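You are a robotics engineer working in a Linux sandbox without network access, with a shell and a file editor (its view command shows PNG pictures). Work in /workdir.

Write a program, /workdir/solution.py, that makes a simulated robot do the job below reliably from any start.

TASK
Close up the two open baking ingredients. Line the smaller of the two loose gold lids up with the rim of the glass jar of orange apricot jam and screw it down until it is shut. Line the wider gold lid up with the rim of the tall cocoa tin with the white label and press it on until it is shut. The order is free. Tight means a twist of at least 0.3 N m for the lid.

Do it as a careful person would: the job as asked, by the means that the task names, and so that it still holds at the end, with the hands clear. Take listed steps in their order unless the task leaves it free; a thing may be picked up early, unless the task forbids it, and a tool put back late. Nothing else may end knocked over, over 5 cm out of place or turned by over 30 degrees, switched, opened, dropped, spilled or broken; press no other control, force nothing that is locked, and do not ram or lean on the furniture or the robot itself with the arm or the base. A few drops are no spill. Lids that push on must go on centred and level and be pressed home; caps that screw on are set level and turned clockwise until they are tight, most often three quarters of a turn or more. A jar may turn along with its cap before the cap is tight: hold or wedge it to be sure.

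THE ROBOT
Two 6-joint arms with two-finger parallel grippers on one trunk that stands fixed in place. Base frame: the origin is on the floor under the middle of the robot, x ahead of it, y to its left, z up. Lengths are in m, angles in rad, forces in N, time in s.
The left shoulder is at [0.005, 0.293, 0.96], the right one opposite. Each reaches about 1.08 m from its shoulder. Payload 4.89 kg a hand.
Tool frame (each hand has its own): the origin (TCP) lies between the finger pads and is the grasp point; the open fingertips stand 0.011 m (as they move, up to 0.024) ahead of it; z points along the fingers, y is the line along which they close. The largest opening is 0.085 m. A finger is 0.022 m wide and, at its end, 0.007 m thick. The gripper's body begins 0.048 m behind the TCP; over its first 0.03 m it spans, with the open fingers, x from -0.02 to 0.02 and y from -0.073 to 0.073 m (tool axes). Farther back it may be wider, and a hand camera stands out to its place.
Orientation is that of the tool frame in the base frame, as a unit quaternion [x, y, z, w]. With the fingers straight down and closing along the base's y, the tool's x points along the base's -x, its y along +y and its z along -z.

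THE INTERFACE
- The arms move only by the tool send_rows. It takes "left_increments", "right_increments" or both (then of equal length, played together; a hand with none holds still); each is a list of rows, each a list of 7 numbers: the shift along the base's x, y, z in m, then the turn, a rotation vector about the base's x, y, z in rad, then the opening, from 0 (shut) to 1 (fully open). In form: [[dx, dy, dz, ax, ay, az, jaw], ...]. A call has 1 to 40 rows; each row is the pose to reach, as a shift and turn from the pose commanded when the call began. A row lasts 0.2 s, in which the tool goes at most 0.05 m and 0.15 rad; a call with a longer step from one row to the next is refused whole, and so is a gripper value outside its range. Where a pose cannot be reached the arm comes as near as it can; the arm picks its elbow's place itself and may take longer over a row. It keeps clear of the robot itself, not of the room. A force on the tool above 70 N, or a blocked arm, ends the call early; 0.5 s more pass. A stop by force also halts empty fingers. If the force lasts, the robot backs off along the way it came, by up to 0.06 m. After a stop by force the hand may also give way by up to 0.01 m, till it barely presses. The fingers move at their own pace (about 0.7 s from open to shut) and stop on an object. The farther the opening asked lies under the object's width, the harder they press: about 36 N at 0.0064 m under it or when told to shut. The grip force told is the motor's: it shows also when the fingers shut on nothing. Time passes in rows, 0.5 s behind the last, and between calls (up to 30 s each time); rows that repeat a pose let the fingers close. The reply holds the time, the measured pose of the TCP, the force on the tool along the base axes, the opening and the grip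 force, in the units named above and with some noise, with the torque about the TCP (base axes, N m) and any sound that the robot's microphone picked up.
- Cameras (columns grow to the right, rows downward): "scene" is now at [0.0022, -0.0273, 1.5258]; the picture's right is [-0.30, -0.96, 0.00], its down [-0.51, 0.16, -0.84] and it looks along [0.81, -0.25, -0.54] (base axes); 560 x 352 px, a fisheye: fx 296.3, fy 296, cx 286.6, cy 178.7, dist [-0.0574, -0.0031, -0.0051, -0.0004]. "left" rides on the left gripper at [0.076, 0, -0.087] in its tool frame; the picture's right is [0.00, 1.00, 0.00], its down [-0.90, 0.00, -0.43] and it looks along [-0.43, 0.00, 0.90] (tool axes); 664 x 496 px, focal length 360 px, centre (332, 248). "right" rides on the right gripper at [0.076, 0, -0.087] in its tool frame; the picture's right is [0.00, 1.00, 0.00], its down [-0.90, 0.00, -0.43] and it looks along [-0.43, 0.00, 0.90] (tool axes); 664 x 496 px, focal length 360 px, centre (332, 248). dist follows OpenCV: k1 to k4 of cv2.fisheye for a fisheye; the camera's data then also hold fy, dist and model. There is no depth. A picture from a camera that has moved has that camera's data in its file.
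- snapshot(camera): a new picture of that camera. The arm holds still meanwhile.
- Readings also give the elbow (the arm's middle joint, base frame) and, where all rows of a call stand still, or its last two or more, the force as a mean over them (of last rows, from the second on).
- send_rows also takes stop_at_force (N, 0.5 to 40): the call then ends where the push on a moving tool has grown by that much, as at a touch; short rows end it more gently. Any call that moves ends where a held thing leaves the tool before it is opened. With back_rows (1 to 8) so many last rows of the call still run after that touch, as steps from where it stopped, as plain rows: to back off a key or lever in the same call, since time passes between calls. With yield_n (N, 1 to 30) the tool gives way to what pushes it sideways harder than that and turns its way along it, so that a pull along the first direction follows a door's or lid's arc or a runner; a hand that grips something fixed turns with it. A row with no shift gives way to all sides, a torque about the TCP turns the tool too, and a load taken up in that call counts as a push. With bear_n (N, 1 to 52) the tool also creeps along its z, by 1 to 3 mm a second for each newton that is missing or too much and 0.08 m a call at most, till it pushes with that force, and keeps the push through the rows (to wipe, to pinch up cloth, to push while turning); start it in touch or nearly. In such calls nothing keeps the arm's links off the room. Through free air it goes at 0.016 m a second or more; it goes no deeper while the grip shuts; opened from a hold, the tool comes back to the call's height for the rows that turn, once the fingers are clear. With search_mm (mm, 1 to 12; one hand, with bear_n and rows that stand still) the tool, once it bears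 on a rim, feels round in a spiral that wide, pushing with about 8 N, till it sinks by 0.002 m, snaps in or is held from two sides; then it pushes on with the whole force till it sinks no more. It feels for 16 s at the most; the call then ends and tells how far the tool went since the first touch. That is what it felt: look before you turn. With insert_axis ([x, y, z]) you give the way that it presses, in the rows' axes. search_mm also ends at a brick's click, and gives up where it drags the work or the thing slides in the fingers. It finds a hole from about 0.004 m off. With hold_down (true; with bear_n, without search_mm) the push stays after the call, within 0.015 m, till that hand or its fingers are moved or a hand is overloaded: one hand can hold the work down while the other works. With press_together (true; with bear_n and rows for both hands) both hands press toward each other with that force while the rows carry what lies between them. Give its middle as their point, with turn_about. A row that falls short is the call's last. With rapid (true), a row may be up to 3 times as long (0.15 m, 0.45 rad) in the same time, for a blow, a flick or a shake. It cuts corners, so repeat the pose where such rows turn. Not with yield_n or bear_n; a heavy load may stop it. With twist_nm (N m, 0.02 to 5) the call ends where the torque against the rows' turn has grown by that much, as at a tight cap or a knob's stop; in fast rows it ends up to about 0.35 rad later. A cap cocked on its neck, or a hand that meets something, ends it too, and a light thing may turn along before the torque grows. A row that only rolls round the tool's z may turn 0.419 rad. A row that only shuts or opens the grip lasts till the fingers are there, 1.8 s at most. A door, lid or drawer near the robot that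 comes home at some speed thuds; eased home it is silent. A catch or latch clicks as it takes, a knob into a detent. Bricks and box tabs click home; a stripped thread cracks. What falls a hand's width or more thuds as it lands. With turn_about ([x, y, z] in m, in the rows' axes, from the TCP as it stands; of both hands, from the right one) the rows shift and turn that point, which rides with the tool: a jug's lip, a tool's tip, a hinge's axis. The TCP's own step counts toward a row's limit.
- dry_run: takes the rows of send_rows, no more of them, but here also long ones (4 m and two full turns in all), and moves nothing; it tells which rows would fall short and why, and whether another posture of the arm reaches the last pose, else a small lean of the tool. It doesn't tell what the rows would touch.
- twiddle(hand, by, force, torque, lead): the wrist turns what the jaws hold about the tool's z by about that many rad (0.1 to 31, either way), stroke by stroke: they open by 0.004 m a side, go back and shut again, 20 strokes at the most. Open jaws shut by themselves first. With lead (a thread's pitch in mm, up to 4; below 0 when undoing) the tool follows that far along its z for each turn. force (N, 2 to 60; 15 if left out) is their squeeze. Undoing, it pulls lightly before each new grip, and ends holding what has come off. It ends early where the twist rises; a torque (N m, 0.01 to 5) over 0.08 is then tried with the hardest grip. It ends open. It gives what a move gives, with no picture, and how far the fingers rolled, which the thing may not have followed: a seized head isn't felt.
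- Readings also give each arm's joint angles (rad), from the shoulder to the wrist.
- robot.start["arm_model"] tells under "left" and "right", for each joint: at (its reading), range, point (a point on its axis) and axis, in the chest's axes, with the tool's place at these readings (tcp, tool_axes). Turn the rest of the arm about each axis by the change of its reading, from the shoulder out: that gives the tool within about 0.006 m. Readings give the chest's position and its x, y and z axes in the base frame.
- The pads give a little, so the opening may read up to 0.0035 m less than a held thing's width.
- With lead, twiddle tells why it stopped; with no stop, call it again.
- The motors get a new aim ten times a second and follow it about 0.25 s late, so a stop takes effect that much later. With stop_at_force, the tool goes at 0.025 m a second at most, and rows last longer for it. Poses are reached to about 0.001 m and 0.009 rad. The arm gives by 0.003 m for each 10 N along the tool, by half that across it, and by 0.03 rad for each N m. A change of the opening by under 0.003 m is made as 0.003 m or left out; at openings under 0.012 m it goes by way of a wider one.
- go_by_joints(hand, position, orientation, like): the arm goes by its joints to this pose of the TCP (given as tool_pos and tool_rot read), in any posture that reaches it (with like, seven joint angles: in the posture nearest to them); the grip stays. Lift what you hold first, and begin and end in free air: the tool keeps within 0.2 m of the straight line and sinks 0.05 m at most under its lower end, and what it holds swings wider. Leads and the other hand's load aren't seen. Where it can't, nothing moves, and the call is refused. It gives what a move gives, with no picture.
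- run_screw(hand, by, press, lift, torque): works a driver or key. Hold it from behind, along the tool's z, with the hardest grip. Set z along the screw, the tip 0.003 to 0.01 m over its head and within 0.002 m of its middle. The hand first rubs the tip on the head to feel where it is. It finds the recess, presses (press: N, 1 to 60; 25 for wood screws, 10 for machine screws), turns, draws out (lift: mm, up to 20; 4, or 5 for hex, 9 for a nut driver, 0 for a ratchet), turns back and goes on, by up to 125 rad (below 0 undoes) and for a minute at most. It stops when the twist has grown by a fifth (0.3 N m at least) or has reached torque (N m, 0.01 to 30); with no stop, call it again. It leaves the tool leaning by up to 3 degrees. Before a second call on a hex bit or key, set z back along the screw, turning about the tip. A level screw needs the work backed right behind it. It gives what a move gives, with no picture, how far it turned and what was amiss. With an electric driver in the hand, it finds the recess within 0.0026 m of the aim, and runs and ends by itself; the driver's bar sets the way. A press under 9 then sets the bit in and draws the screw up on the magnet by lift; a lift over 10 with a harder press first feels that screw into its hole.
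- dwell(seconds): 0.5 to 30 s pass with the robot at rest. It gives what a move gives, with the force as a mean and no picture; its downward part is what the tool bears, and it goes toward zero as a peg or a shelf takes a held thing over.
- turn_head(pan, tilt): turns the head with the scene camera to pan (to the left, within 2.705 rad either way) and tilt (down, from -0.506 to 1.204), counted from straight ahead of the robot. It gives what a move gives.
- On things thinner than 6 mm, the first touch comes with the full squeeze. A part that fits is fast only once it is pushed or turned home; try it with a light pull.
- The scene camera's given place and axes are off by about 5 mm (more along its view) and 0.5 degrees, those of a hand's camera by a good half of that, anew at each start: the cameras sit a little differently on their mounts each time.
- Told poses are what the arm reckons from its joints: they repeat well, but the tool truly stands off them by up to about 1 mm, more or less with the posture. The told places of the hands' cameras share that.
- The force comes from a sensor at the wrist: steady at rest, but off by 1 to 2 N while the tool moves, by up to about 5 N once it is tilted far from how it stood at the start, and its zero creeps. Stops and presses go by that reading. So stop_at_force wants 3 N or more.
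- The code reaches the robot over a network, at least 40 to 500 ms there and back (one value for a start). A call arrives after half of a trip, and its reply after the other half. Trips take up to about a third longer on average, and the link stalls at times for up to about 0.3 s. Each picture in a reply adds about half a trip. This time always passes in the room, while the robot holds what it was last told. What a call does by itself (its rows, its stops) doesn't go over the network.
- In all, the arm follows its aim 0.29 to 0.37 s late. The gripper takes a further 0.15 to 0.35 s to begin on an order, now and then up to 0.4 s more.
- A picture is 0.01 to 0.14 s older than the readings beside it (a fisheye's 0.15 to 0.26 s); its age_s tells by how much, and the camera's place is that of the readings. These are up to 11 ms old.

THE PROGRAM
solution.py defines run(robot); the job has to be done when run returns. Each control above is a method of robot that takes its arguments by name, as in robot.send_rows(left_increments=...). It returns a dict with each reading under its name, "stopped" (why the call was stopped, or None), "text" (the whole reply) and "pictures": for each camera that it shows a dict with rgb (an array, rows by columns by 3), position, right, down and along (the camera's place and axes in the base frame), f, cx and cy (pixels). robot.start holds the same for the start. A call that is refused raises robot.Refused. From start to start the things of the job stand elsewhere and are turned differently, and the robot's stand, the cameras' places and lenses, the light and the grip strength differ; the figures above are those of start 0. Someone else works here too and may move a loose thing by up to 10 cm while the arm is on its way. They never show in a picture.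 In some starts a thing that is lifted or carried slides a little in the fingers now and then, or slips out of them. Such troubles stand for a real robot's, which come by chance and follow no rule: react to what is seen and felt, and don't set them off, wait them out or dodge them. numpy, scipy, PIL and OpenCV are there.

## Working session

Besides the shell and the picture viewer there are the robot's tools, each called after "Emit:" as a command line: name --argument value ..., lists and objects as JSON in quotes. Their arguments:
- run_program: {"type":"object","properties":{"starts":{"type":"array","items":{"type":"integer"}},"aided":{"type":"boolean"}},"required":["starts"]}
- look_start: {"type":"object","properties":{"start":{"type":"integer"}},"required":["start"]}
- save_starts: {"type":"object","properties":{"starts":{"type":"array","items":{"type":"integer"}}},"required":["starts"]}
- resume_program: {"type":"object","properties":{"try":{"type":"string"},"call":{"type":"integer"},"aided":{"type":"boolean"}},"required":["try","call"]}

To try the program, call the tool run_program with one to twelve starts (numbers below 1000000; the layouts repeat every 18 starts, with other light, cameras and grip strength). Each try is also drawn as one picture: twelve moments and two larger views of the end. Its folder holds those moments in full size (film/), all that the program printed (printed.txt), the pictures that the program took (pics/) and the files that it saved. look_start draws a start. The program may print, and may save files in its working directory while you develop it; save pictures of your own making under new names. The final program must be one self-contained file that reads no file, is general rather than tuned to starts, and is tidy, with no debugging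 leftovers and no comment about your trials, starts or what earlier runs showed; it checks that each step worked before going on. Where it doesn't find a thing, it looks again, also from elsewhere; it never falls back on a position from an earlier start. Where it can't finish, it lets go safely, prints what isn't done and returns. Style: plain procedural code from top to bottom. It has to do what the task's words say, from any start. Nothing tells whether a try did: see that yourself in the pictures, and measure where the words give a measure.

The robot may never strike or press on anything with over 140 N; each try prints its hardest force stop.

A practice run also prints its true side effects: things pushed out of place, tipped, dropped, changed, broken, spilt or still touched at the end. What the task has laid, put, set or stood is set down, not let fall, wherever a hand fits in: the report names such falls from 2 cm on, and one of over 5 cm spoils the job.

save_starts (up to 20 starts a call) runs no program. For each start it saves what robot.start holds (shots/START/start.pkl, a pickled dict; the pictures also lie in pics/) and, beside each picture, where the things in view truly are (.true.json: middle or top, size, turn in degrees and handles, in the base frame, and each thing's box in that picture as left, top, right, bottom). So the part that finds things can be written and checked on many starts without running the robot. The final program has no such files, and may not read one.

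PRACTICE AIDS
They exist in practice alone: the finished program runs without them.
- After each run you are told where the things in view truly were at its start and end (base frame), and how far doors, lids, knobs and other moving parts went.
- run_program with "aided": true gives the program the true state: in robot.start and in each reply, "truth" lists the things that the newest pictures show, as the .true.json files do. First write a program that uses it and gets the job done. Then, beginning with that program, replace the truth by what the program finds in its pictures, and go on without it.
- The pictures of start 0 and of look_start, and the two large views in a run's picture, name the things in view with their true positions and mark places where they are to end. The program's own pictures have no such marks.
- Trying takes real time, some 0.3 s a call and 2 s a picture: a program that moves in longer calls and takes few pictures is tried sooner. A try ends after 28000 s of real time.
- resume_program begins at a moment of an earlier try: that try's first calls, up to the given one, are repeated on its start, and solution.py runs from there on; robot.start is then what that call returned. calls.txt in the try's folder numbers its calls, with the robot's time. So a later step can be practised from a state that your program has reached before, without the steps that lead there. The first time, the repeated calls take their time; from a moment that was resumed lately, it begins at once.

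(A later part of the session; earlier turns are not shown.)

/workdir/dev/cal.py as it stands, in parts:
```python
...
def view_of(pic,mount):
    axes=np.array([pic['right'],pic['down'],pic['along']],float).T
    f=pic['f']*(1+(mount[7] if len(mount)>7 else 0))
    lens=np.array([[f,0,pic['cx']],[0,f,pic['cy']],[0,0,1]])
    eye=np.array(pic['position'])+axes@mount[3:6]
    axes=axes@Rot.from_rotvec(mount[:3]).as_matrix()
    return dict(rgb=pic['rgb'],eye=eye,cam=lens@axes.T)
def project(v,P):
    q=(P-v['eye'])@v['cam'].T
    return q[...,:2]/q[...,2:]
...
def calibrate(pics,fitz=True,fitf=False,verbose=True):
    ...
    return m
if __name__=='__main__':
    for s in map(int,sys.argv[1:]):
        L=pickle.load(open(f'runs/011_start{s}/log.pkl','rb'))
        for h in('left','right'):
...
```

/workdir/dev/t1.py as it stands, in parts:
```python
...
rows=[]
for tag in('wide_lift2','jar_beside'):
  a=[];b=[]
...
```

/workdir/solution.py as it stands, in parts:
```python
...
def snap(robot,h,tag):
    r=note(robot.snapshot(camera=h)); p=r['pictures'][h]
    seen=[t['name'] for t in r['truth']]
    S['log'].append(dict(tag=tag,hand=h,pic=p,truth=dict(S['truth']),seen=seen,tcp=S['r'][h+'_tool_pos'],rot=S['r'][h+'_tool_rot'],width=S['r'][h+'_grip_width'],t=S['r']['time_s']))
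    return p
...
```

View /workdir/m.png

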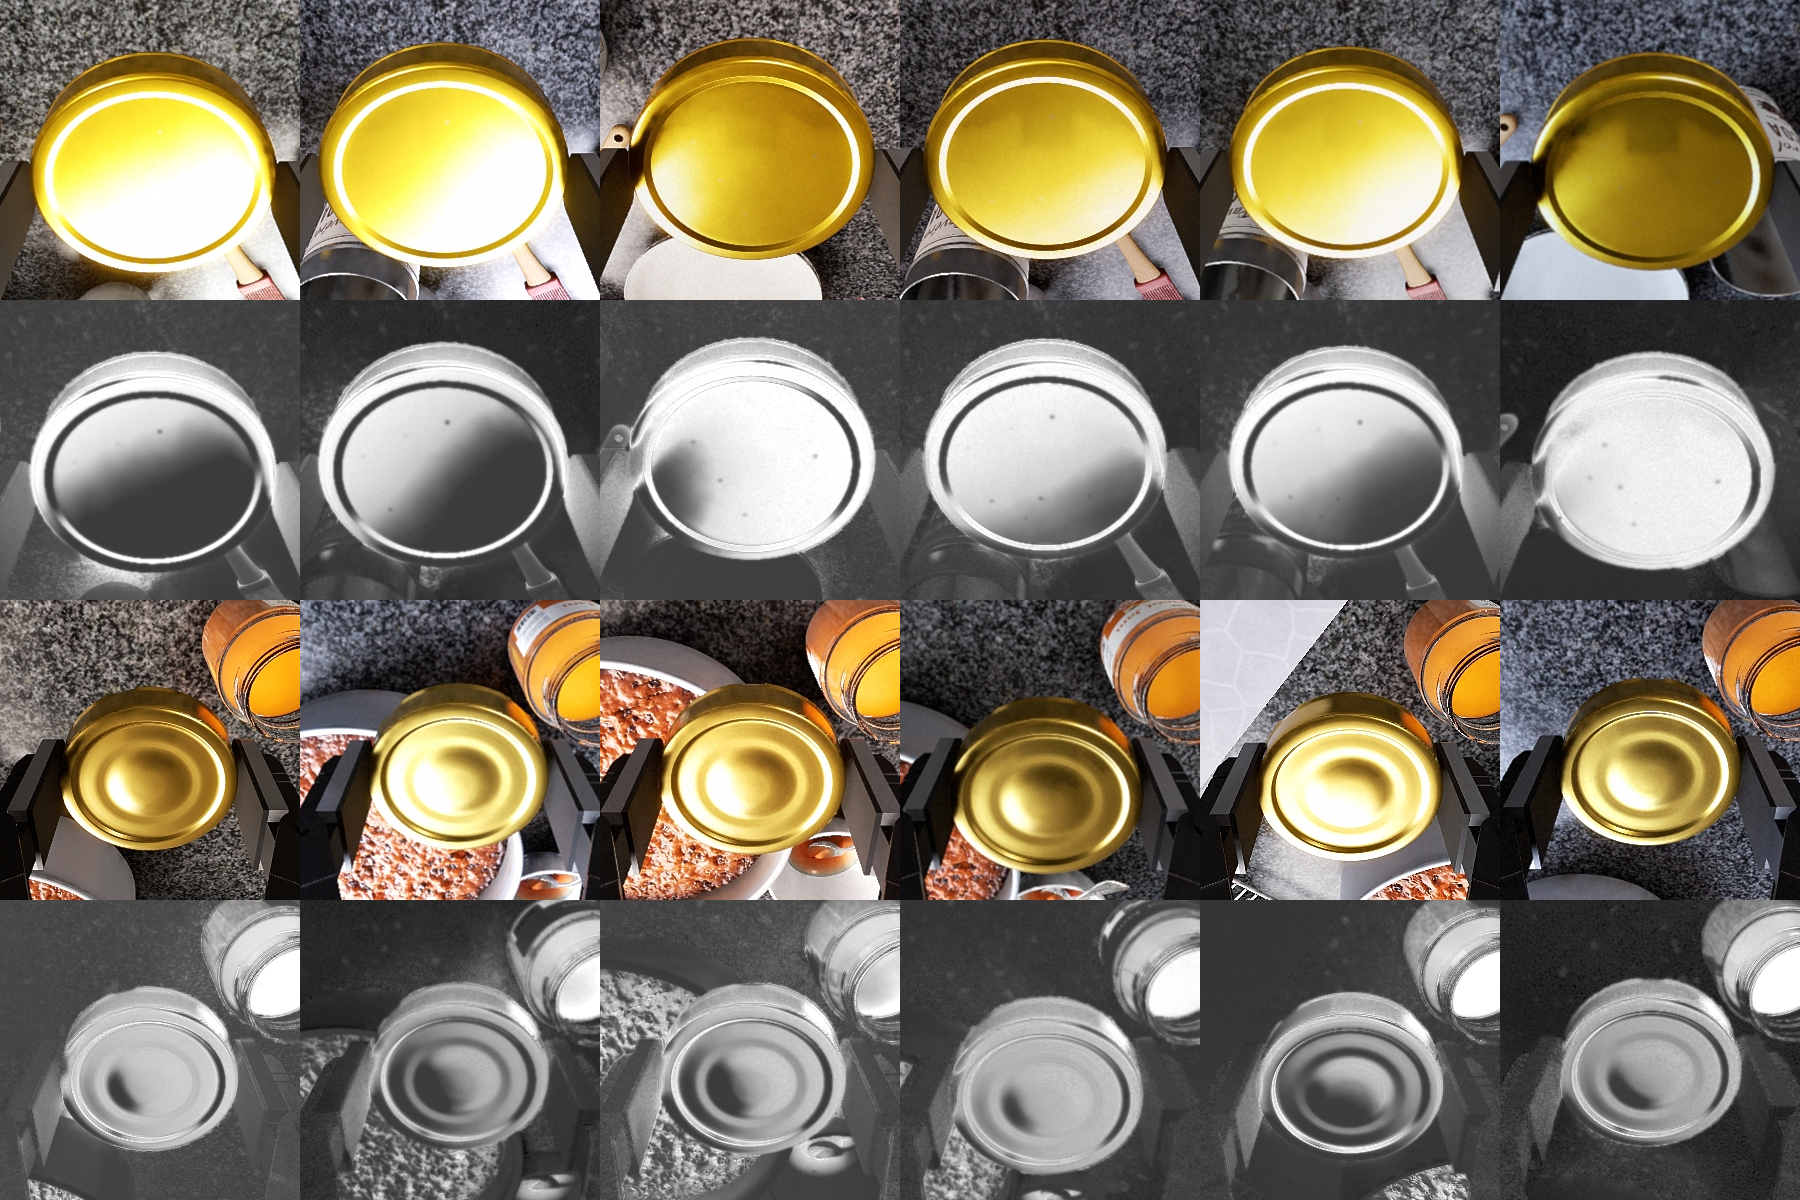

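```bash
cd /workdir; cat > dev/t2.py <<'E'
import sys; sys.path.insert(0,'dev')
from cal import *
import os
def load(s):
    L=pickle.load(open(f'runs/011_start{s}/log.pkl','rb'))
    f=f'dev/mount{s}.pkl'
    if not os.path.exists(f):
        pickle.dump({h:calibrate([e['pic'] for e in L if e['hand']==h and e['tag'].startswith('survey')],False,verbose=False) for h in('left','right')},open(f,'wb'))
    M=pickle.load(open(f,'rb'))
    for e in L: e['v']=view_of(e['pic'],M[e['hand']])
    return L
A=np.arange(120)*np.pi/60; E=np.c_[np.cos(A),np.sin(A),0*A]
def samp(img,px): return cv2.remap(img,px[...,0].astype(np.float32),px[...,1].astype(np.float32),cv2.INTER_LINEAR)
def energy(v,c,rs,z,d=0.0003):
    img=v.setdefault('f',np.sqrt(v['rgb'].astype(np.float32)))
    P=np.array([c[0],c[1],z])
    a=samp(img,project(v,P+(rs[:,None,None]+d)*E)); b=samp(img,project(v,P+(rs[:,None,None]-d)*E))
    g=np.linalg.norm(a-b,axis=-1)
    return g/(g+2)
if __name__=='__main__':
  out=[]
  for name,tags,rs,zs in(('wide',('wide_low','wide_mid'),np.arange(0.028,0.046,0.0001),np.arange(0.924,0.896,-0.0001)),('small',('small_low','small_mid'),np.arange(0.017,0.035,0.0001),np.arange(0.924,0.896,-0.0001)),('tin',('tin_beside',),np.arange(0.028,0.046,0.0001),np.arange(1.034,1.006,-0.0001)),('jar',('jar_beside',),np.arange(0.017,0.035,0.0001),np.arange(1.009,0.981,-0.0001))):
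    acc=0
    for s in(1,2,3,6,7,8,9,11,13):
        L=load(s)
        for e in L:
            if e['tag'] in tags:
                c=e['truth'][name]['centre']
                acc=acc+np.array([energy(e['v'],c,rs,z).mean(1) for z in zs[:280]])[:,:180]
    acc=(acc-acc.min())/np.ptp(acc)
    I=cv2.applyColorMap(cv2.resize((acc*255).astype(np.uint8),None,fx=2.5,fy=2.5),cv2.COLORMAP_JET)
    for k in range(0,180,20): cv2.putText(I,f'{rs[k]*1e3:.0f}',(int(k*2.5),12),0,.4,(255,255,255)); cv2.line(I,(int(k*2.5),14),(int(k*2.5),22),(255,255,255))
    for k in range(20,280,20): cv2.putText(I,f'-{zs[k]*1e3:.0f}',(0,int(k*2.5)+4),0,.4,(255,255,255))
    out.append(I)
    from scipy.ndimage import maximum_filter
    pk=np.argwhere((maximum_filter(acc,9)==acc)&(acc>.5)); print(name,[(round(rs[i]*1e3,1),round(zs[j]*1e3,1),round(float(acc[j,i]),2)) for j,i in pk])
  cv2.imwrite('m.png',np.hstack(out))
E
time python dev/t2.py | sed 's/np.float64//g'
```

```text
wide [((35.3), (923.7), 0.73), ((45.5), (923.6), 0.54), ((45.3), (922.9), 0.55), ((36.7), (922.7), 0.68), ((45.1), (921.9), 0.54), ((43.5), (920.2), 0.51), ((34.4), (919.9), 0.88), ((32.5), (919.5), 0.85), ((39.5), (919.1), 1.0), ((44.5), (919.1), 0.52), ((33.8), (919.0), 0.89), ((44.1), (918.1), 0.53), ((35.2), (918.0), 0.96), ((33.1), (917.2), 0.87), ((38.3), (912.3), 0.86), ((41.2), (908.7), 0.83), ((41.8), (907.9), 0.82), ((45.5), (904.5), 0.55), ((45.4), (903.8), 0.55)]
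small [((30.2), (924.0), 0.53), ((27.1), (923.5), 0.59), ((31.8), (923.3), 0.55), ((21.8), (923.2), 0.53), ((29.8), (922.4), 0.55), ((21.0), (921.6), 0.51), ((31.2), (921.6), 0.57), ((30.8), (920.5), 0.58), ((25.8), (920.1), 0.72), ((25.6), (919.0), 0.74), ((26.3), (918.9), 0.73), ((26.1), (918.4), 0.73), ((24.6), (918.3), 0.76), ((24.5), (916.0), 0.94), ((25.1), (914.5), 0.92), ((23.9), (914.4), 0.85), ((29.2), (914.4), 1.0), ((23.7), (913.2), 0.87), ((24.3), (912.4), 0.91), ((26.6), (911.9), 0.78), ((28.0), (910.2), 0.82), ((27.2), (908.1), 0.82), ((34.2), (906.9), 0.52), ((29.9), (906.5), 0.68), ((34.8), (906.2), 0.51), ((31.0), (904.9), 0.69), ((30.6), (904.0), 0.69), ((30.5), (902.5), 0.67), ((33.5), (901.7), 0.57), ((24.9), (901.2), 0.52), ((34.0), (900.5), 0.57), ((34.7), (899.7), 0.56), ((32.8), (898.9), 0.52)]
tin [((36.2), (1033.8), 0.52), ((37.5), (1033.8), 0.52), ((36.4), (1033.1), 0.52), ((37.0), (1033.0), 0.52), ((32.8), (1032.9), 0.55), ((32.6), (1032.2), 0.55), ((36.3), (1031.7), 0.55), ((34.6), (1030.3), 0.59), ((39.4), (1030.3), 0.67), ((38.2), (1026.5), 1.0), ((43.7), (1021.6), 0.55), ((45.2), (1020.2), 0.56)]
jar [((28.9), (1009.0), 0.68), ((30.4), (1009.0), 0.6), ((32.0), (1008.9), 0.55), ((31.5), (1007.6), 0.57), ((30.5), (1007.2), 0.63), ((27.1), (1007.0), 0.8), ((30.7), (1005.8), 0.58), ((26.2), (1004.3), 1.0), ((28.0), (1002.1), 0.85), ((25.3), (1001.4), 0.89), ((26.5), (1001.4), 0.91), ((27.1), (1000.5), 0.86), ((28.0), (1000.4), 0.83), ((25.8), (999.9), 0.86), ((27.5), (999.1), 0.82), ((26.5), (998.7), 0.83), ((27.2), (998.4), 0.82), ((25.0), (997.7), 0.78), ((23.3), (994.6), 0.94), ((29.1), (994.4), 0.55), ((24.0), (993.4), 0.94), ((28.8), (992.7), 0.51), ((23.6), (992.4), 0.91), ((22.1), (991.3), 0.88), ((28.1), (991.1), 0.5), ((22.9), (989.4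), 0.95), ((19.4), (989.3), 0.52), ((27.4), (989.1), 0.61), ((27.2), (988.1), 0.62), ((28.3), (987.7), 0.61), ((19.7), (986.7), 0.55), ((21.6), (986.6), 0.67), ((28.1), (986.6), 0.62), ((26.5), (984.8), 0.63), ((27.1), (983.8), 0.65), ((27.6), (983.4), 0.64)]
real	1m5.806s
user	1m7.151s
sys	0m2.136s
```

View /workdir/m.png

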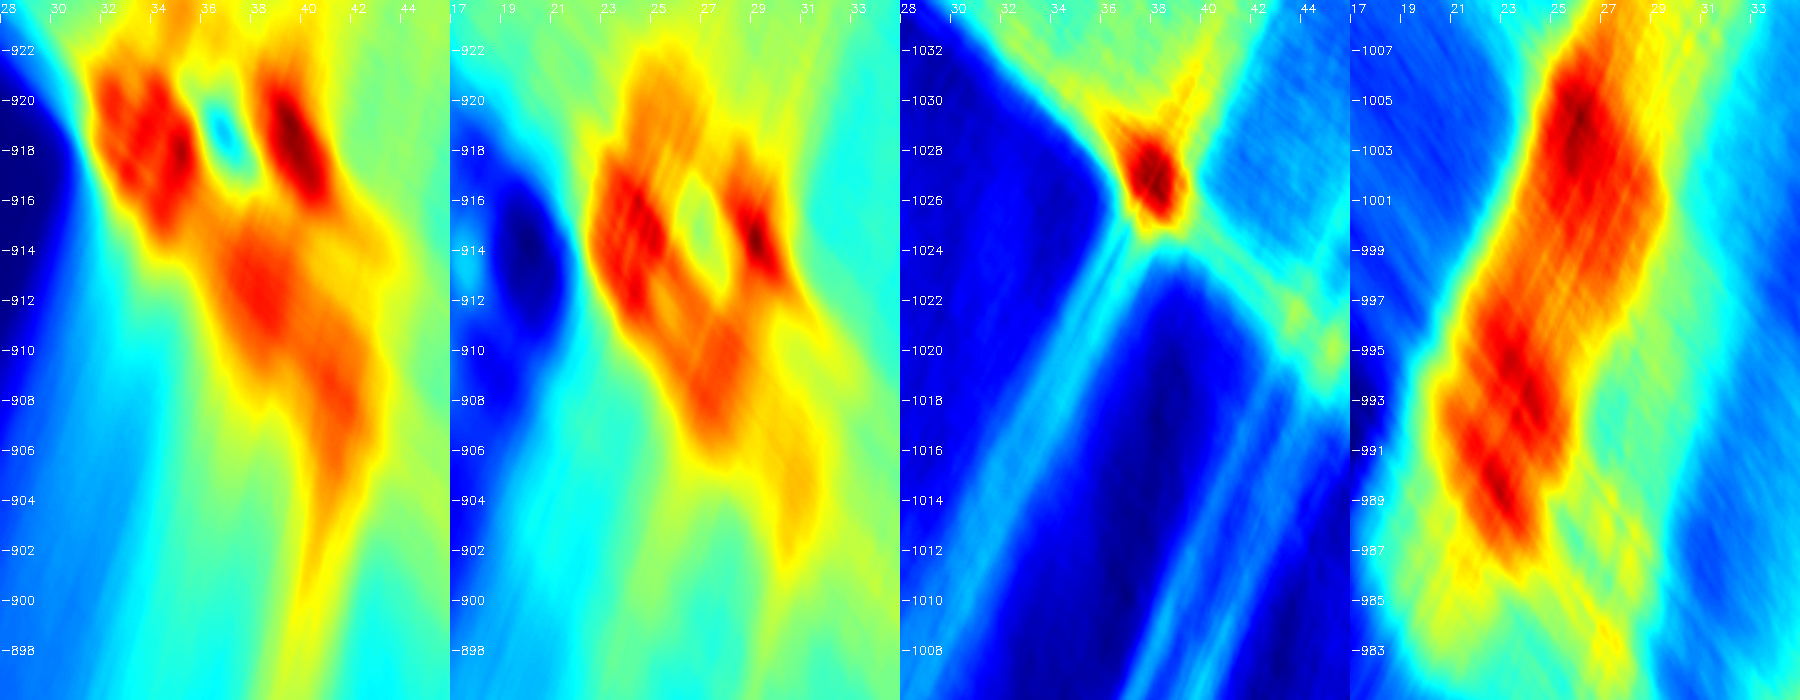

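```bash
cd /workdir; cat > dev/t3.py <<'E'
import sys; sys.path.insert(0,'dev')
from t2 import *
from scipy.optimize import minimize
A2=np.arange(240)*np.pi/120; E2=np.c_[np.cos(A2),np.sin(A2),0*A2]
def J(v,p,rs):
    img=v.setdefault('f',np.sqrt(v['rgb'].astype(np.float32)))
    a=samp(img,project(v,np.array(p)+rs[:,None,None]*E2))
    g=np.linalg.norm(a[4:]-a[:-4],axis=-1); g=g/(g+2)
    return (g.mean(1)**3).sum()
rows=[]
for name,z,rs in(('wide',0.918,np.arange(0.030,0.046,0.0001)),('small',0.914,np.arange(0.020,0.036,0.0001))):
  for s in (1,2,6,13):
    L=load(s); row=[]
    for tag in('_high','_mid','_low'):
        e=[e for e in L if e['tag']==name+tag][0]; v=e['v']; c=np.array(e['truth'][name]['centre'][:2])
        G=[(J(v,[c[0]+a,c[1]+b,z],rs[:75]),a,b) for a in np.arange(-.002,.0021,.0002) for b in np.arange(-.002,.0021,.0002)]
        j,a,b=max(G); print(name,s,tag,round(a*1e3,1),round(b*1e3,1),end=' | ')
        az=np.arctan2(*(v['eye'][:2]-c)[::-1]); Ez=np.c_[np.cos(A2+az),np.sin(A2+az),0*A2]
        I=samp(v['rgb'],project(v,np.array([c[0]+a,c[1]+b,z])+rs[:,None,None]*Ez))[:,:,::-1]
        I=cv2.resize(I,(600,160))
        for k in range(0,160,20): cv2.putText(I,f'-{rs[k]*1e3:.0f}',(0,k+4),0,.35,(255,0,255))
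        row.append(I)
    print(); rows.append(np.hstack(row))
cv2.imwrite('m.png',np.vstack(rows))
E
time python dev/t3.py
```

```text
wide 1 _high 0.4 -1.2 | wide 1 _mid 0.2 -1.0 | wide 1 _low 0.6 -0.8 | 
wide 2 _high 0.2 0.6 | wide 2 _mid 0.8 0.4 | wide 2 _low 0.8 0.4 | 
wide 6 _high 0.4 0.2 | wide 6 _mid 0.8 0.8 | wide 6 _low 0.8 0.6 | 
wide 13 _high 0.2 -0.6 | wide 13 _mid -0.2 -0.8 | wide 13 _low 0.0 -0.4 | 
small 1 _high 2.0 0.2 | small 1 _mid 2.0 0.4 | small 1 _low 2.0 0.4 | 
small 2 _high -1.0 0.2 | small 2 _mid -1.0 0.0 | small 2 _low -1.0 0.2 | 
small 6 _high 0.6 0.4 | small 6 _mid 0.6 0.2 | small 6 _low 1.0 0.8 | 
small 13 _high -0.2 0.0 | small 13 _mid 0.0 0.2 | small 13 _low 0.2 0.4 | 
real	0m17.464s
user	0m16.748s
sys	0m0.900s
```

View /workdir/m.png

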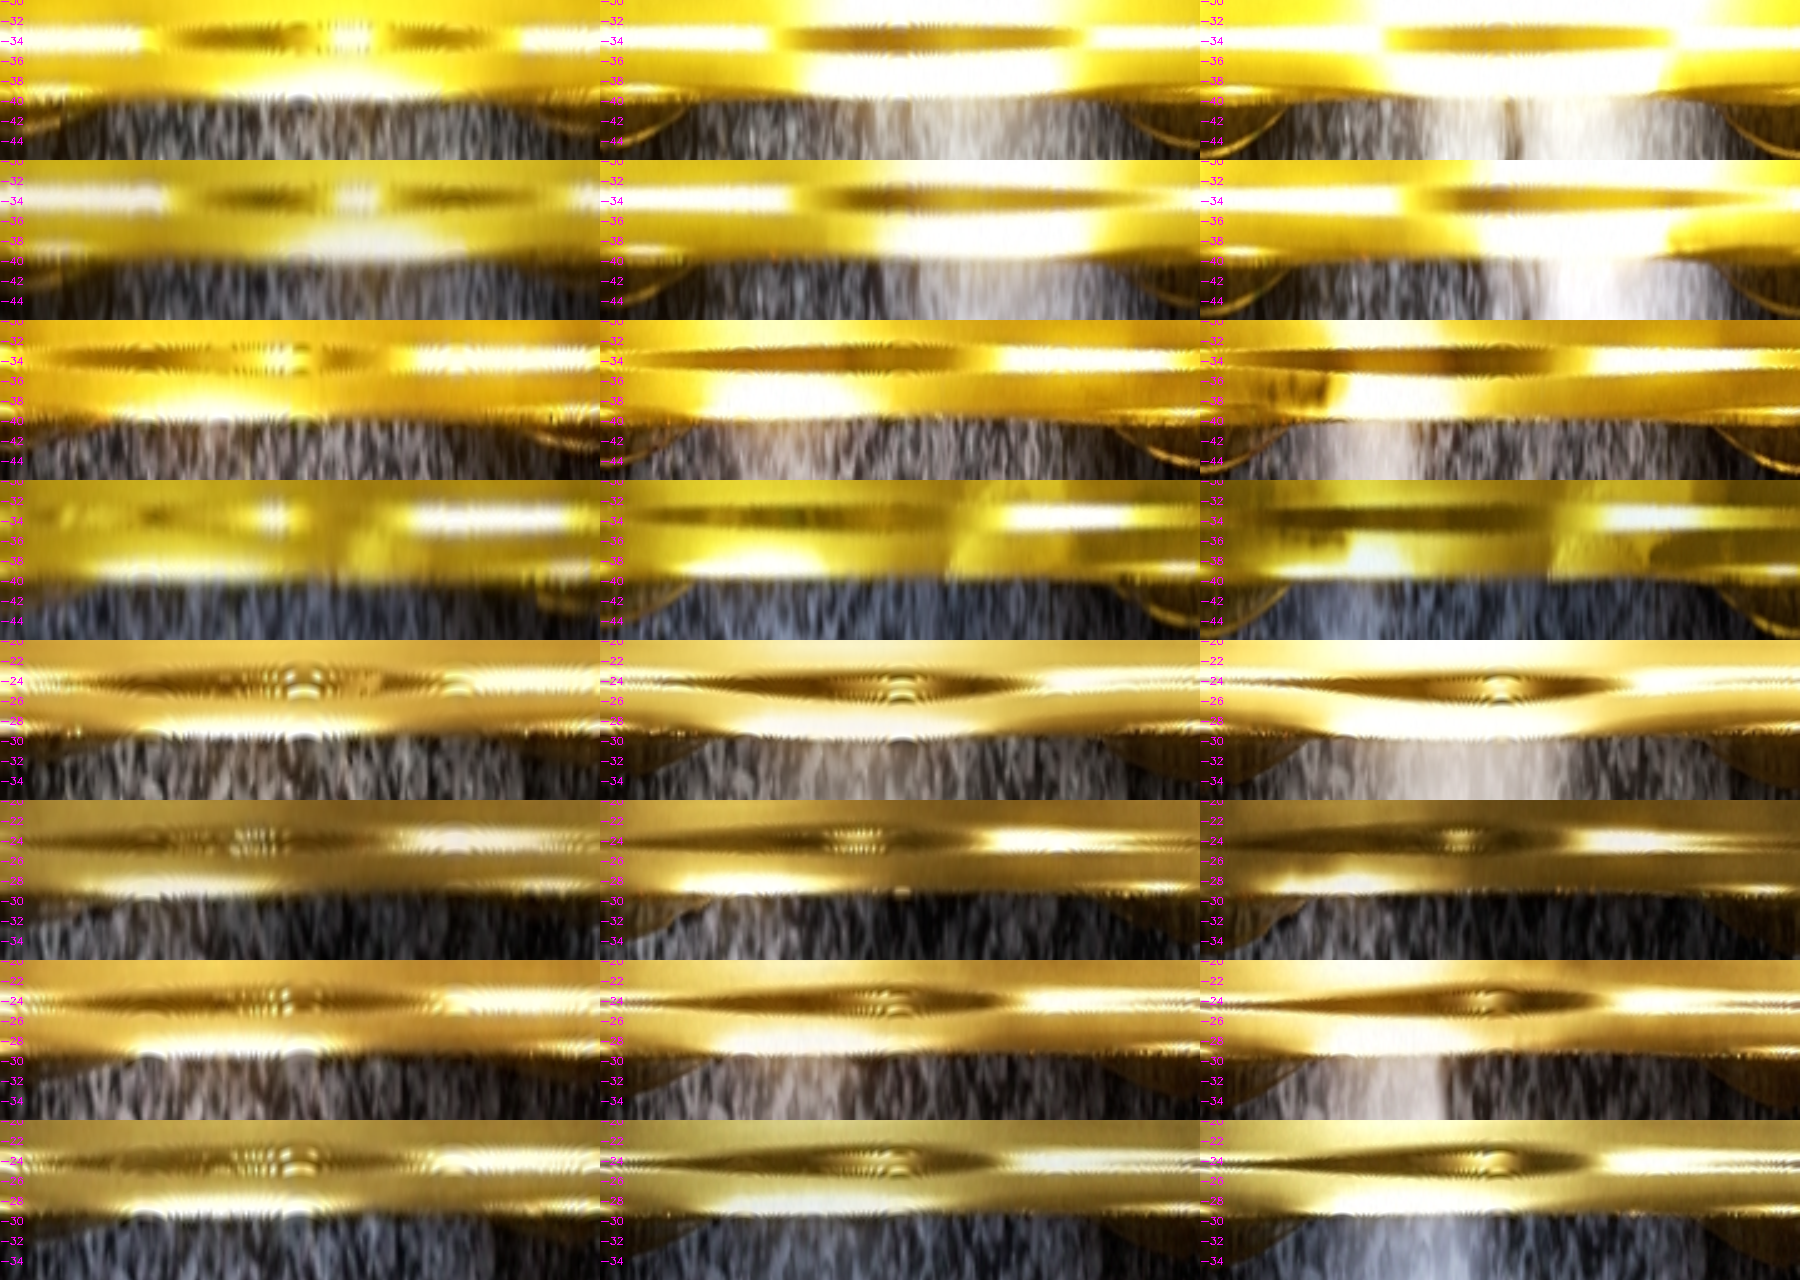

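```bash
cd /workdir; python - <<'E'
import pickle,json
st=pickle.load(open('shots/0/start.pkl','rb'))
print([k for k in st])
for h in('left','right'):
    m=st['arm_model'][h]
    print(h,json.dumps(m,default=lambda a:list(a))[:1500])
E
mkdir -p src; cat > src/a_head.py <<'E'
"""Press the wide lid onto the cocoa tin, then screw the small lid onto the jam jar."""
import itertools
from types import SimpleNamespace

import cv2
import numpy as np
from scipy.optimize import least_squares
from scipy.spatial.transform import Rotation

UP = np.array([0.0, 0.0, 1.0])
COUNTER = 0.9       # height of the worktop
TRAVEL = 1.08       # TCP height at which a hand and its lid clear all that stands on the worktop
RADIUS = {"tin": 0.042, "jar": 0.036, "wide": 0.043, "small": 0.031}
HEIGHT = {"tin": 0.126, "jar": 0.103, "wide": 0.018, "small": 0.014}

SIDE = {"left": 1, "right": -1}
SHOULDER = {hand: np.array([0.06, 0.42 * side, 0.96]) for hand, side in SIDE.items()}
PARK = {hand: np.array([0.42, 0.40 * side, 1.2]) for hand, side in SIDE.items()}
SPARE_REACH = 0.012
WRIST_RANGE = 2.7
CAMERA = np.array([0.076, 0.0, -0.087])
HULL = np.array(
    [(x, y, z) for x in (-0.011, 0.011) for y in (-0.052, 0.052) for z in (0.012, -0.012)]
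    + [(x, y, z) for x in (-0.02, 0, 0.02) for y in (-0.075, -0.04, 0.04, 0.075) for z in (-0.025, -0.05, -0.08)]
    + [(0.042 * np.cos(a), 0.042 * np.sin(a), z) for a in np.arange(12) * np.pi / 6 for z in (-0.07, -0.12, -0.17)]
    + [(x, y, z) for x in (-0.058, 0.06, 0.08, 0.108) for y in (-0.02, 0, 0.02) for z in (-0.07, -0.11)])


class Setback(Exception):
    """A step did not work out; the things have to be looked at anew."""


E
cat > src/b_move.py <<'E'
# ---------------------------------------------------------------- arm geometry

def heading(angle):
    return np.array([np.cos(angle), np.sin(angle), 0.0])


def at_height(point, z):
    return np.array([point[0], point[1], z])


def attitude(yaw, tilt=0.0):
    """Fingers down with the camera behind them as seen along yaw, then swung forward by tilt."""
    return Rotation.from_euler("ZY", [yaw, np.pi - tilt])


def arm_posture(hand, pos, rot):
    """Spare reach, heading of the arm's plane, and points along the wrist and forearm."""
    fingers = rot.apply(UP)
    wrist = pos - 0.242 * fingers - SHOULDER[hand]
    plane = np.arctan2(wrist[1], wrist[0]) + SIDE[hand] * np.arcsin(0.134 / max(np.hypot(*wrist[:2]), 0.14))
    ahead, across = heading(plane), heading(plane + np.pi / 2)
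    link = np.cross(fingers, across)
    link /= np.linalg.norm(link)
    bend = wrist - 0.1 * link
    span = np.hypot(bend @ ahead, bend[2])
    rise = np.arctan2(bend[2], bend @ ahead) + np.arccos(min(1.0, (0.425**2 + span**2 - 0.392**2) / (0.85 * span)))
    corners = [wrist + 0.08 * fingers, wrist + 0.02 * link, bend - 0.02 * link,
               bend + SIDE[hand] * 0.145 * across, 0.425 * (np.cos(rise) * ahead + np.sin(rise) * UP)]
    points = np.concatenate([np.linspace(a, b, 10) for a, b in zip(corners, corners[1:])])
    return 0.817 - span, plane, points + SHOULDER[hand]


def bearing(hand, pos):
    """The yaw that leaves the wrist in the middle of its range with the fingers down at pos."""
    return arm_posture(hand, pos, attitude(0.0))[1]


def reachable(hand, pos, yaw, tilt):
    spare, plane, _ = arm_posture(hand, pos, attitude(yaw, tilt))
    return spare >= SPARE_REACH and abs(yaw - plane) <= WRIST_RANGE


def clearance(job, hand, pos, rot, ignore):
    """Smallest gap from the hand and forearm to the known things, leaving out those named in ignore."""
    arm = arm_posture(hand, pos, rot)[2]
    points = np.concatenate([pos + rot.apply(HULL), arm])
    girth = np.r_[np.zeros(len(HULL)), np.full(len(arm), 0.05)]
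    gap = 1.0
    for name, place in job.places.items():
        if name not in ignore:
            beside = np.hypot(*(points - place)[:, :2].T) - RADIUS[name]
            above = points[:, 2] - (COUNTER + HEIGHT[name] + 0.008)
            gap = min(gap, (np.maximum(beside, above) - girth).min())
    return gap


# ---------------------------------------------------------------- moving

def reading(job, hand, name):
    return np.array(job.reply[f"{hand}_{name}"])


def tool_pose(job, hand):
    return reading(job, hand, "tool_pos"), Rotation.from_quat(reading(job, hand, "tool_rot"))


def tool_angles(job, hand):
    """Present yaw and tilt, with the yaw counted within the wrist's range."""
    pos, rot = tool_pose(job, hand)
    _, closing, fingers = rot.as_matrix().T
    plane = arm_posture(hand, pos, rot)[1]
    yaw = plane + (np.arctan2(-closing[0], closing[1]) - plane + np.pi) % (2 * np.pi) - np.pi
    return yaw, np.arctan2(fingers @ heading(yaw), -fingers[2])


def follow(job, hand, poses, **options):
    """Send the hand through poses and let it settle; gives why it was stopped, or None."""
    pos, rot = tool_pose(job, hand)
    poses = poses + poses[-1:]
    while poses:
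        count = next((k for k, (_, r) in enumerate(poses[:40]) if (r * rot.inv()).magnitude() > 2.9), 40)
        rows = [[*(p - pos).tolist(), *(r * rot.inv()).as_rotvec().tolist(), job.jaw[hand]] for p, r in poses[:count]]
        job.reply = job.robot.send_rows(**{f"{hand}_increments": rows}, **options)
        if job.reply["stopped"]:
            return job.reply["stopped"]
        (pos, rot), poses = poses[:count][-1], poses[count:]
    return None


def go(job, hand, pos, yaw=None, tilt=None, step=0.035, swing=0.12, **options):
    """Move the TCP straight to pos, drawing in on the way where the reach would run out."""
    start = np.r_[tool_pose(job, hand)[0], tool_angles(job, hand)]
    end = np.r_[pos, start[3] if yaw is None else yaw, start[4] if tilt is None else tilt]
    count = int(max(np.linalg.norm((end - start)[:3]) / step, np.abs(end - start)[3:].sum() / swing)) + 1
    poses = []
    for point in np.linspace(start, end, count + 1)[1:]:
        rot = attitude(*point[3:])
        spare, plane, _ = arm_posture(hand, point[:3], rot)
        poses.append((point[:3] - 1.2 * max(0.0, SPARE_REACH / 2 - spare) * heading(plane), rot))
    return follow(job, hand, poses, **options)


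def settle_at(job, hand, pos, yaw=None, tilt=None, **options):
    """Move through free air and make sure of arriving."""
    for _ in range(3):
        stopped = go(job, hand, pos, yaw, tilt, **options)
        if stopped:
            raise Setback(f"the {hand} hand was stopped: {stopped}")
        if np.linalg.norm(tool_pose(job, hand)[0] - pos) < 0.0003:
            return
    if np.linalg.norm(tool_pose(job, hand)[0] - pos) > 0.002:
        raise Setback(f"the {hand} hand falls short of its aim")


def rise(job, hand):
    pos = tool_pose(job, hand)[0]
    if pos[2] < TRAVEL - 0.005:
        go(job, hand, at_height(pos, TRAVEL), step=0.02)


def travel(job, hand, pos, yaw, tilt):
    """Go to a pose at or above travel height, rising first."""
    rise(job, hand)
    stopped = go(job, hand, pos, yaw, tilt)
    if stopped:
        raise Setback(f"the {hand} hand was stopped: {stopped}")


def park(job, hand):
    if np.linalg.norm(tool_pose(job, hand)[0] - PARK[hand]) > 0.02:
        travel(job, hand, PARK[hand], 0.0, 0.0)


def set_jaw(job, hand, opening):
    """Open or shut the fingers; gives the width that they come to."""
    job.jaw[hand] = opening
    follow(job, hand, [tool_pose(job, hand)] * 2)
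    return float(reading(job, hand, "grip_width"))


E
cat > src/c_cam.py <<'E'
# ---------------------------------------------------------------- pictures

FREE_ROWS = 300     # the fingers stay below this row of a hand camera's picture


def make_view(picture, mount):
    """A picture with its camera's place and projection, corrected by mount (turn, shift)."""
    axes = np.array([picture["right"], picture["down"], picture["along"]], float).T
    lens = np.array([[picture["f"], 0, picture["cx"]], [0, picture["f"], picture["cy"]], [0, 0, 1]])
    return SimpleNamespace(rgb=picture["rgb"], eye=np.array(picture["position"]) + axes @ mount[3:],
                           matrix=lens @ (axes @ Rotation.from_rotvec(mount[:3]).as_matrix()).T)


def take_picture(job, hand):
    return job.robot.snapshot(camera=hand)["pictures"][hand]


def take_view(job, hand):
    return make_view(take_picture(job, hand), job.mount[hand])


def project(view, points):
    rays = (points - view.eye) @ view.matrix.T
    return rays[..., :2] / rays[..., 2:]


def onto_counter(view, pixels):
    rays = np.c_[pixels, np.ones(len(pixels))] @ np.linalg.inv(view.matrix).T
    return view.eye + rays * (COUNTER - view.eye[2]) / rays[:, 2:]


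def plan_view(view, image, corner, cell, size):
    """The image as a map of the level plane through corner; columns run along x, rows along y."""
    homography = view.matrix @ np.c_[[cell, 0, 0], [0, cell, 0], corner - view.eye]
    return cv2.warpPerspective(image, homography, size, flags=cv2.INTER_LINEAR | cv2.WARP_INVERSE_MAP)


def free_area(view):
    mask = np.zeros(view.rgb.shape[:2], np.float32)
    mask[4:FREE_ROWS, 4:-4] = 1
    return mask


def match_counter(first, second, reach):
    """Pixels of two views that show the same specks of the worktop."""
    size, half = 600, 12
    cell = (first.eye[2] - COUNTER) / 400
    middle = np.mean([onto_counter(view, [[332, 150]])[0] for view in (first, second)], axis=0)
    corner = middle - np.array([1, 1, 0]) * cell * size / 2
    maps, shared = [], np.ones((size, size), np.float32)
    for view in (first, second):
        grey = plan_view(view, view.rgb.mean(axis=2, dtype=np.float32), corner, cell, (size, size))
        maps.append(cv2.GaussianBlur(grey, (0, 0), 1) - cv2.GaussianBlur(grey, (0, 0), 5))
        shared *= plan_view(view, free_area(view), corner, cell, (size, size))
    shared = cv2.erode(shared, np.ones((2 * half + 1, 2 * half + 1)))
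    wide, pairs = half + reach, []
    for y, x in itertools.product(range(wide, size - wide, 2 * half), repeat=2):
        if shared[y, x] < 0.99:
            continue
        fit = cv2.matchTemplate(maps[1][y - wide:y + wide + 1, x - wide:x + wide + 1],
                                maps[0][y - half:y + half + 1, x - half:x + half + 1], cv2.TM_CCOEFF_NORMED)
        j, i = np.unravel_index(fit.argmax(), fit.shape)
        if fit[j, i] < 0.7 or min(i, j) == 0 or max(i, j) == 2 * reach:
            continue
        before, after = np.array([fit[j, i - 1], fit[j - 1, i]]), np.array([fit[j, i + 1], fit[j + 1, i]])
        sharpness = 2 * fit[j, i] - before - after
        if sharpness.min() > 0.05:
            shift = np.array([i, j]) - reach + (after - before) / (2 * sharpness)
            pairs.append([[x, y, 0], [x + shift[0], y + shift[1], 0]])
    points = corner + cell * np.reshape(pairs, (-1, 2, 3))
    return project(first, points[:, 0]), project(second, points[:, 1])


def mismatch(mount, pictures, matches, spread):
    views = [make_view(picture, mount) for picture in pictures]
    gaps = [(onto_counter(views[i], a) - onto_counter(views[j], b))[:, :2] for (i, j), (a, b) in matches.items()]
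    return np.r_[np.concatenate(gaps).ravel() / 0.0005, mount / spread]


def calibrate(pictures):
    """How the camera really sits on its mount: the turn and shift that make its views of the worktop agree."""
    mount, spread = np.zeros(6), np.repeat([0.005, 0.003], 3)
    for reach, loss in ((18, "soft_l1"), (5, "cauchy")):
        views = [make_view(picture, mount) for picture in pictures]
        matches = {(i, j): match_counter(views[i], views[j], reach)
                   for i, j in itertools.combinations(range(len(views)), 2)}
        mount = least_squares(mismatch, mount, loss=loss, x_scale=spread, args=(pictures, matches, spread)).x
    return mount


E
cat > dev/wrap.py <<'E'


# ======== development wrapper (not part of the final program) ========
_run = run
TRUTH = {}
def run(robot):
    import sys, pickle, io, contextlib, traceback
    log = []
    out = sys.stdout
    def note(r):
        for t in r.get('truth', []) or []:
            n = t['name']
            if n == 'lid': n = 'wide' if max(t['size']) > 0.075 else 'small'
            n = {'cocoa tin': 'tin', 'apricot jam jar': 'jar'}.get(n, n)
            TRUTH[n] = t
    class Proxy:
        Refused = robot.Refused
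        start = robot.start
        n = 0
        last = robot.start
        def __getattr__(self, name):
            def call(**kw):
                f = sys._getframe(1); chain = []
                while f and f.f_code.co_name != 'run': chain.append(f.f_code.co_name); f = f.f_back
                tag = '<'.join(c for c in chain if c not in ('follow', 'take_picture', 'take_view') and not c.startswith('<'))
                r = getattr(robot, name)(**kw); Proxy.n += 1; note(r)
                if name == 'snapshot':
                    h = kw['camera']
                    log.append(dict(tag=tag, n=Proxy.n, hand=h, pic=r['pictures'][h], truth=dict(TRUTH), seen=[t['name'] for t in r.get('truth', [])],
                                    tcp=Proxy.last.get(h + '_tool_pos'), rot=Proxy.last.get(h + '_tool_rot'), width=Proxy.last.get(h + '_grip_width')))
                    print(f'#{Proxy.n} pic{len(log) - 1} {tag}')
                elif name != 'dry_run':
                    Proxy.last = r
                    h = kw.get('hand') or ('left' if 'left_increments' in kw else 'right')
                    more = [l.split('; the comm')[0][:150] for l in r['text'].split('\n') if not l.startswith(('left_', 'right_', 'chest', 'head', 'time_s', 'left joints', 'right joints'))]
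                    opts = ','.join(f'{k}={v}' for k, v in kw.items() if not k.endswith('increments') and k != 'insert_axis')
                    print(f"#{Proxy.n} t{r['time_s']} {tag[:40]} {h[0]} {opts} p{r[h + '_tool_pos']} F{r[h + '_wrist_force']} M{r[h + '_moment']} w{r[h + '_grip_width']}/{r[h + '_finger_force']} {more or ''}")
                return r
            return call
    note(robot.start)
    buf = io.StringIO()
    with contextlib.redirect_stdout(buf):
        try: _run(Proxy())
        except Exception: traceback.print_exc(file=buf)
    open('log.txt', 'w').write(buf.getvalue())
    pickle.dump(log, open('log.pkl', 'wb'))
    print('\n'.join(l for l in buf.getvalue().split('\n') if l and l[0] not in '#.')[:1500])
E
cat > dev/collect.py <<'E'
STATIONS = {"left": [(0.68, 0.20), (0.68, 0.02)], "right": [(0.68, -0.34), (0.68, -0.16)]}
def look_pose(hand, point, wish):
    for tilt in (-0.07, -0.25, -0.45):
        options = []
        for yaw in bearing(hand, point) + np.linspace(-WRIST_RANGE, WRIST_RANGE, 37):
            rot = attitude(yaw, tilt)
            pos = point - rot.apply(CAMERA + 0.2 * np.array([-0.07, 0, 1.0]))
            pos[2] = max(pos[2], TRAVEL)
            if reachable(hand, pos, yaw, tilt): options.append((abs(yaw - wish), pos, yaw, tilt))
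        if options: return min(options, key=lambda o: o[0])[1:]
def survey(job, hand):
    pics = []
    for k, (x, y) in enumerate(STATIONS[hand]):
        for yaw in (-1.5, 0, 1.5)[::(-1) ** k]:
            travel(job, hand, np.array([x, y, 1.2]), yaw, 0.0); pics.append(take_picture(job, hand))
    return pics
def over(job, hand, name):
    c = at_height(TRUTH[name]['centre'], COUNTER + HEIGHT[name])
    for wish in (0, 2.4 * SIDE[hand]):
        o = look_pose(hand, c, bearing(hand, c) + wish)
        if o is None: return
        print('. over', name, hand, o); travel(job, hand, *o); take_picture(job, hand)
def run(robot):
    job = SimpleNamespace(robot=robot, reply=robot.start, jaw={'left': 1.0, 'right': 1.0}, mount={}, places={})
    park(job, 'right')
    survey(job, 'left'); park(job, 'left'); survey(job, 'right')
    for n in ('jar', 'small', 'tin'): over(job, 'right', n)
    park(job, 'right')
    for n in ('wide', 'tin'): over(job, 'left', n)
    park(job, 'left')
E
cat src/a_head.py src/b_move.py src/c_cam.py dev/collect.py dev/wrap.py > solution.py; python -c "
import solution as s,numpy as np
from scipy.spatial.transform import Rotation as Rot
print((s.attitude(.3,.2)*(Rot.from_rotvec([0,0,.3])*Rot.from_rotvec([0,-.2,0])*Rot.from_quat([0,1,0,0])).inv()).magnitude())
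print(s.arm_posture('left',np.array([0.4637,0.1001,1.1936]),s.attitude(0))[2][[0,10,20,30,39]])"
```

```text
['stopped', 'text', 'time_s', 'left_tool_pos', 'left_tool_rot', 'left_wrist_force', 'left_moment', 'left_grip_width', 'left_finger_force', 'left_joint angles', 'left_elbow', 'right_tool_pos', 'right_tool_rot', 'right_wrist_force', 'right_moment', 'right_grip_width', 'right_finger_force', 'right_joint angles', 'right_elbow', 'chest position', 'chest axes', 'head pan, tilt', 'pictures', 'arm_model']
left {"at": [0.40684, 0.01955, 0.0, 1.42192, 1.44199, 1.57097, 0.40631], "range": [[-2.96706, 2.96706], [-1.65806, 1.95477], [0.0, 0.0], [0.03491, 2.86234], [-1.15192, 4.76475], [-2.96706, 2.96706], [-3.05433, 3.05433]], "point": [[0.06, 0.42, 0.0], [0.0054, 0.2933, 0.0], [0.0054, 0.2933, 0.0], [0.0649, 0.4103, 0.4249], [0.4219, 0.2565, 0.4755], [0.3716, 0.1398, 0.4755], [0.4635, 0.1003, 0.3755]], "axis": [[0.0, 0.0, -1.0], [0.3956, 0.9184, 0.0], [0.0, 0.0, 0.0], [0.3956, 0.9184, 0.0], [-0.3956, -0.9184, 0.0], [0.9184, -0.3956, 0.0004], [-0.0005, 0.0001, 1.0]], "slides": [false, false, false, false, false, false, false], "tcp": [0.4636, 0.1003, 0.2335], "tool_axes": [[-1.0, 0.0004, -0.0005], [0.0004, 1.0, -0.0001], [0.0005, -0.0001, -1.0]]}
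right {"at": [0.02827, -0.11275, 0.0, 1.4467, 1.33326, 1.57115, 0.02967], "range": [[-2.96706, 2.96706], [-1.65806, 1.95477], [0.0, 0.0], [0.03491, 2.86234], [-1.15192, 4.76475], [-2.96706, 2.96706], [-3.05433, 3.05433]], "point": [[0.06, -0.42, 0.0], [0.0561, -0.2821, 0.0], [0.0561, -0.2821, 0.0], [0.012, -0.4144, 0.4223], [0.3929, -0.4036, 0.5143], [0.3893, -0.2766, 0.5143], [0.4892, -0.2738, 0.4142]], "axis": [[0.0, 0.0, 1.0], [-0.0283, 0.9996, 0.0], [0.0, 0.0, 0.0], [-0.0283, 0.9996, 0.0], [0.0283, -0.9996, 0.0], [-0.9996, -0.0283, 0.0007], [-0.0006, -0.0004, -1.0]], "slides": [false, false, false, false, false, false, false], "tcp": [0.4891, -0.2739, 0.2722], "tool_axes": [[-1.0, 0.0013, 0.0006], [0.0013, 1.0, -0.0004], [-0.0006, -0.0004, -1.0]]}
3.394577268254522e-16
[[0.4637     0.1001     1.3556    ]
 [0.48206687 0.09218432 1.4356    ]
 [0.35349878 0.14759411 1.4356    ]
 [0.42925436 0.27283824 1.4356    ]
 [0.06793227 0.41658138 1.38491222]]
```

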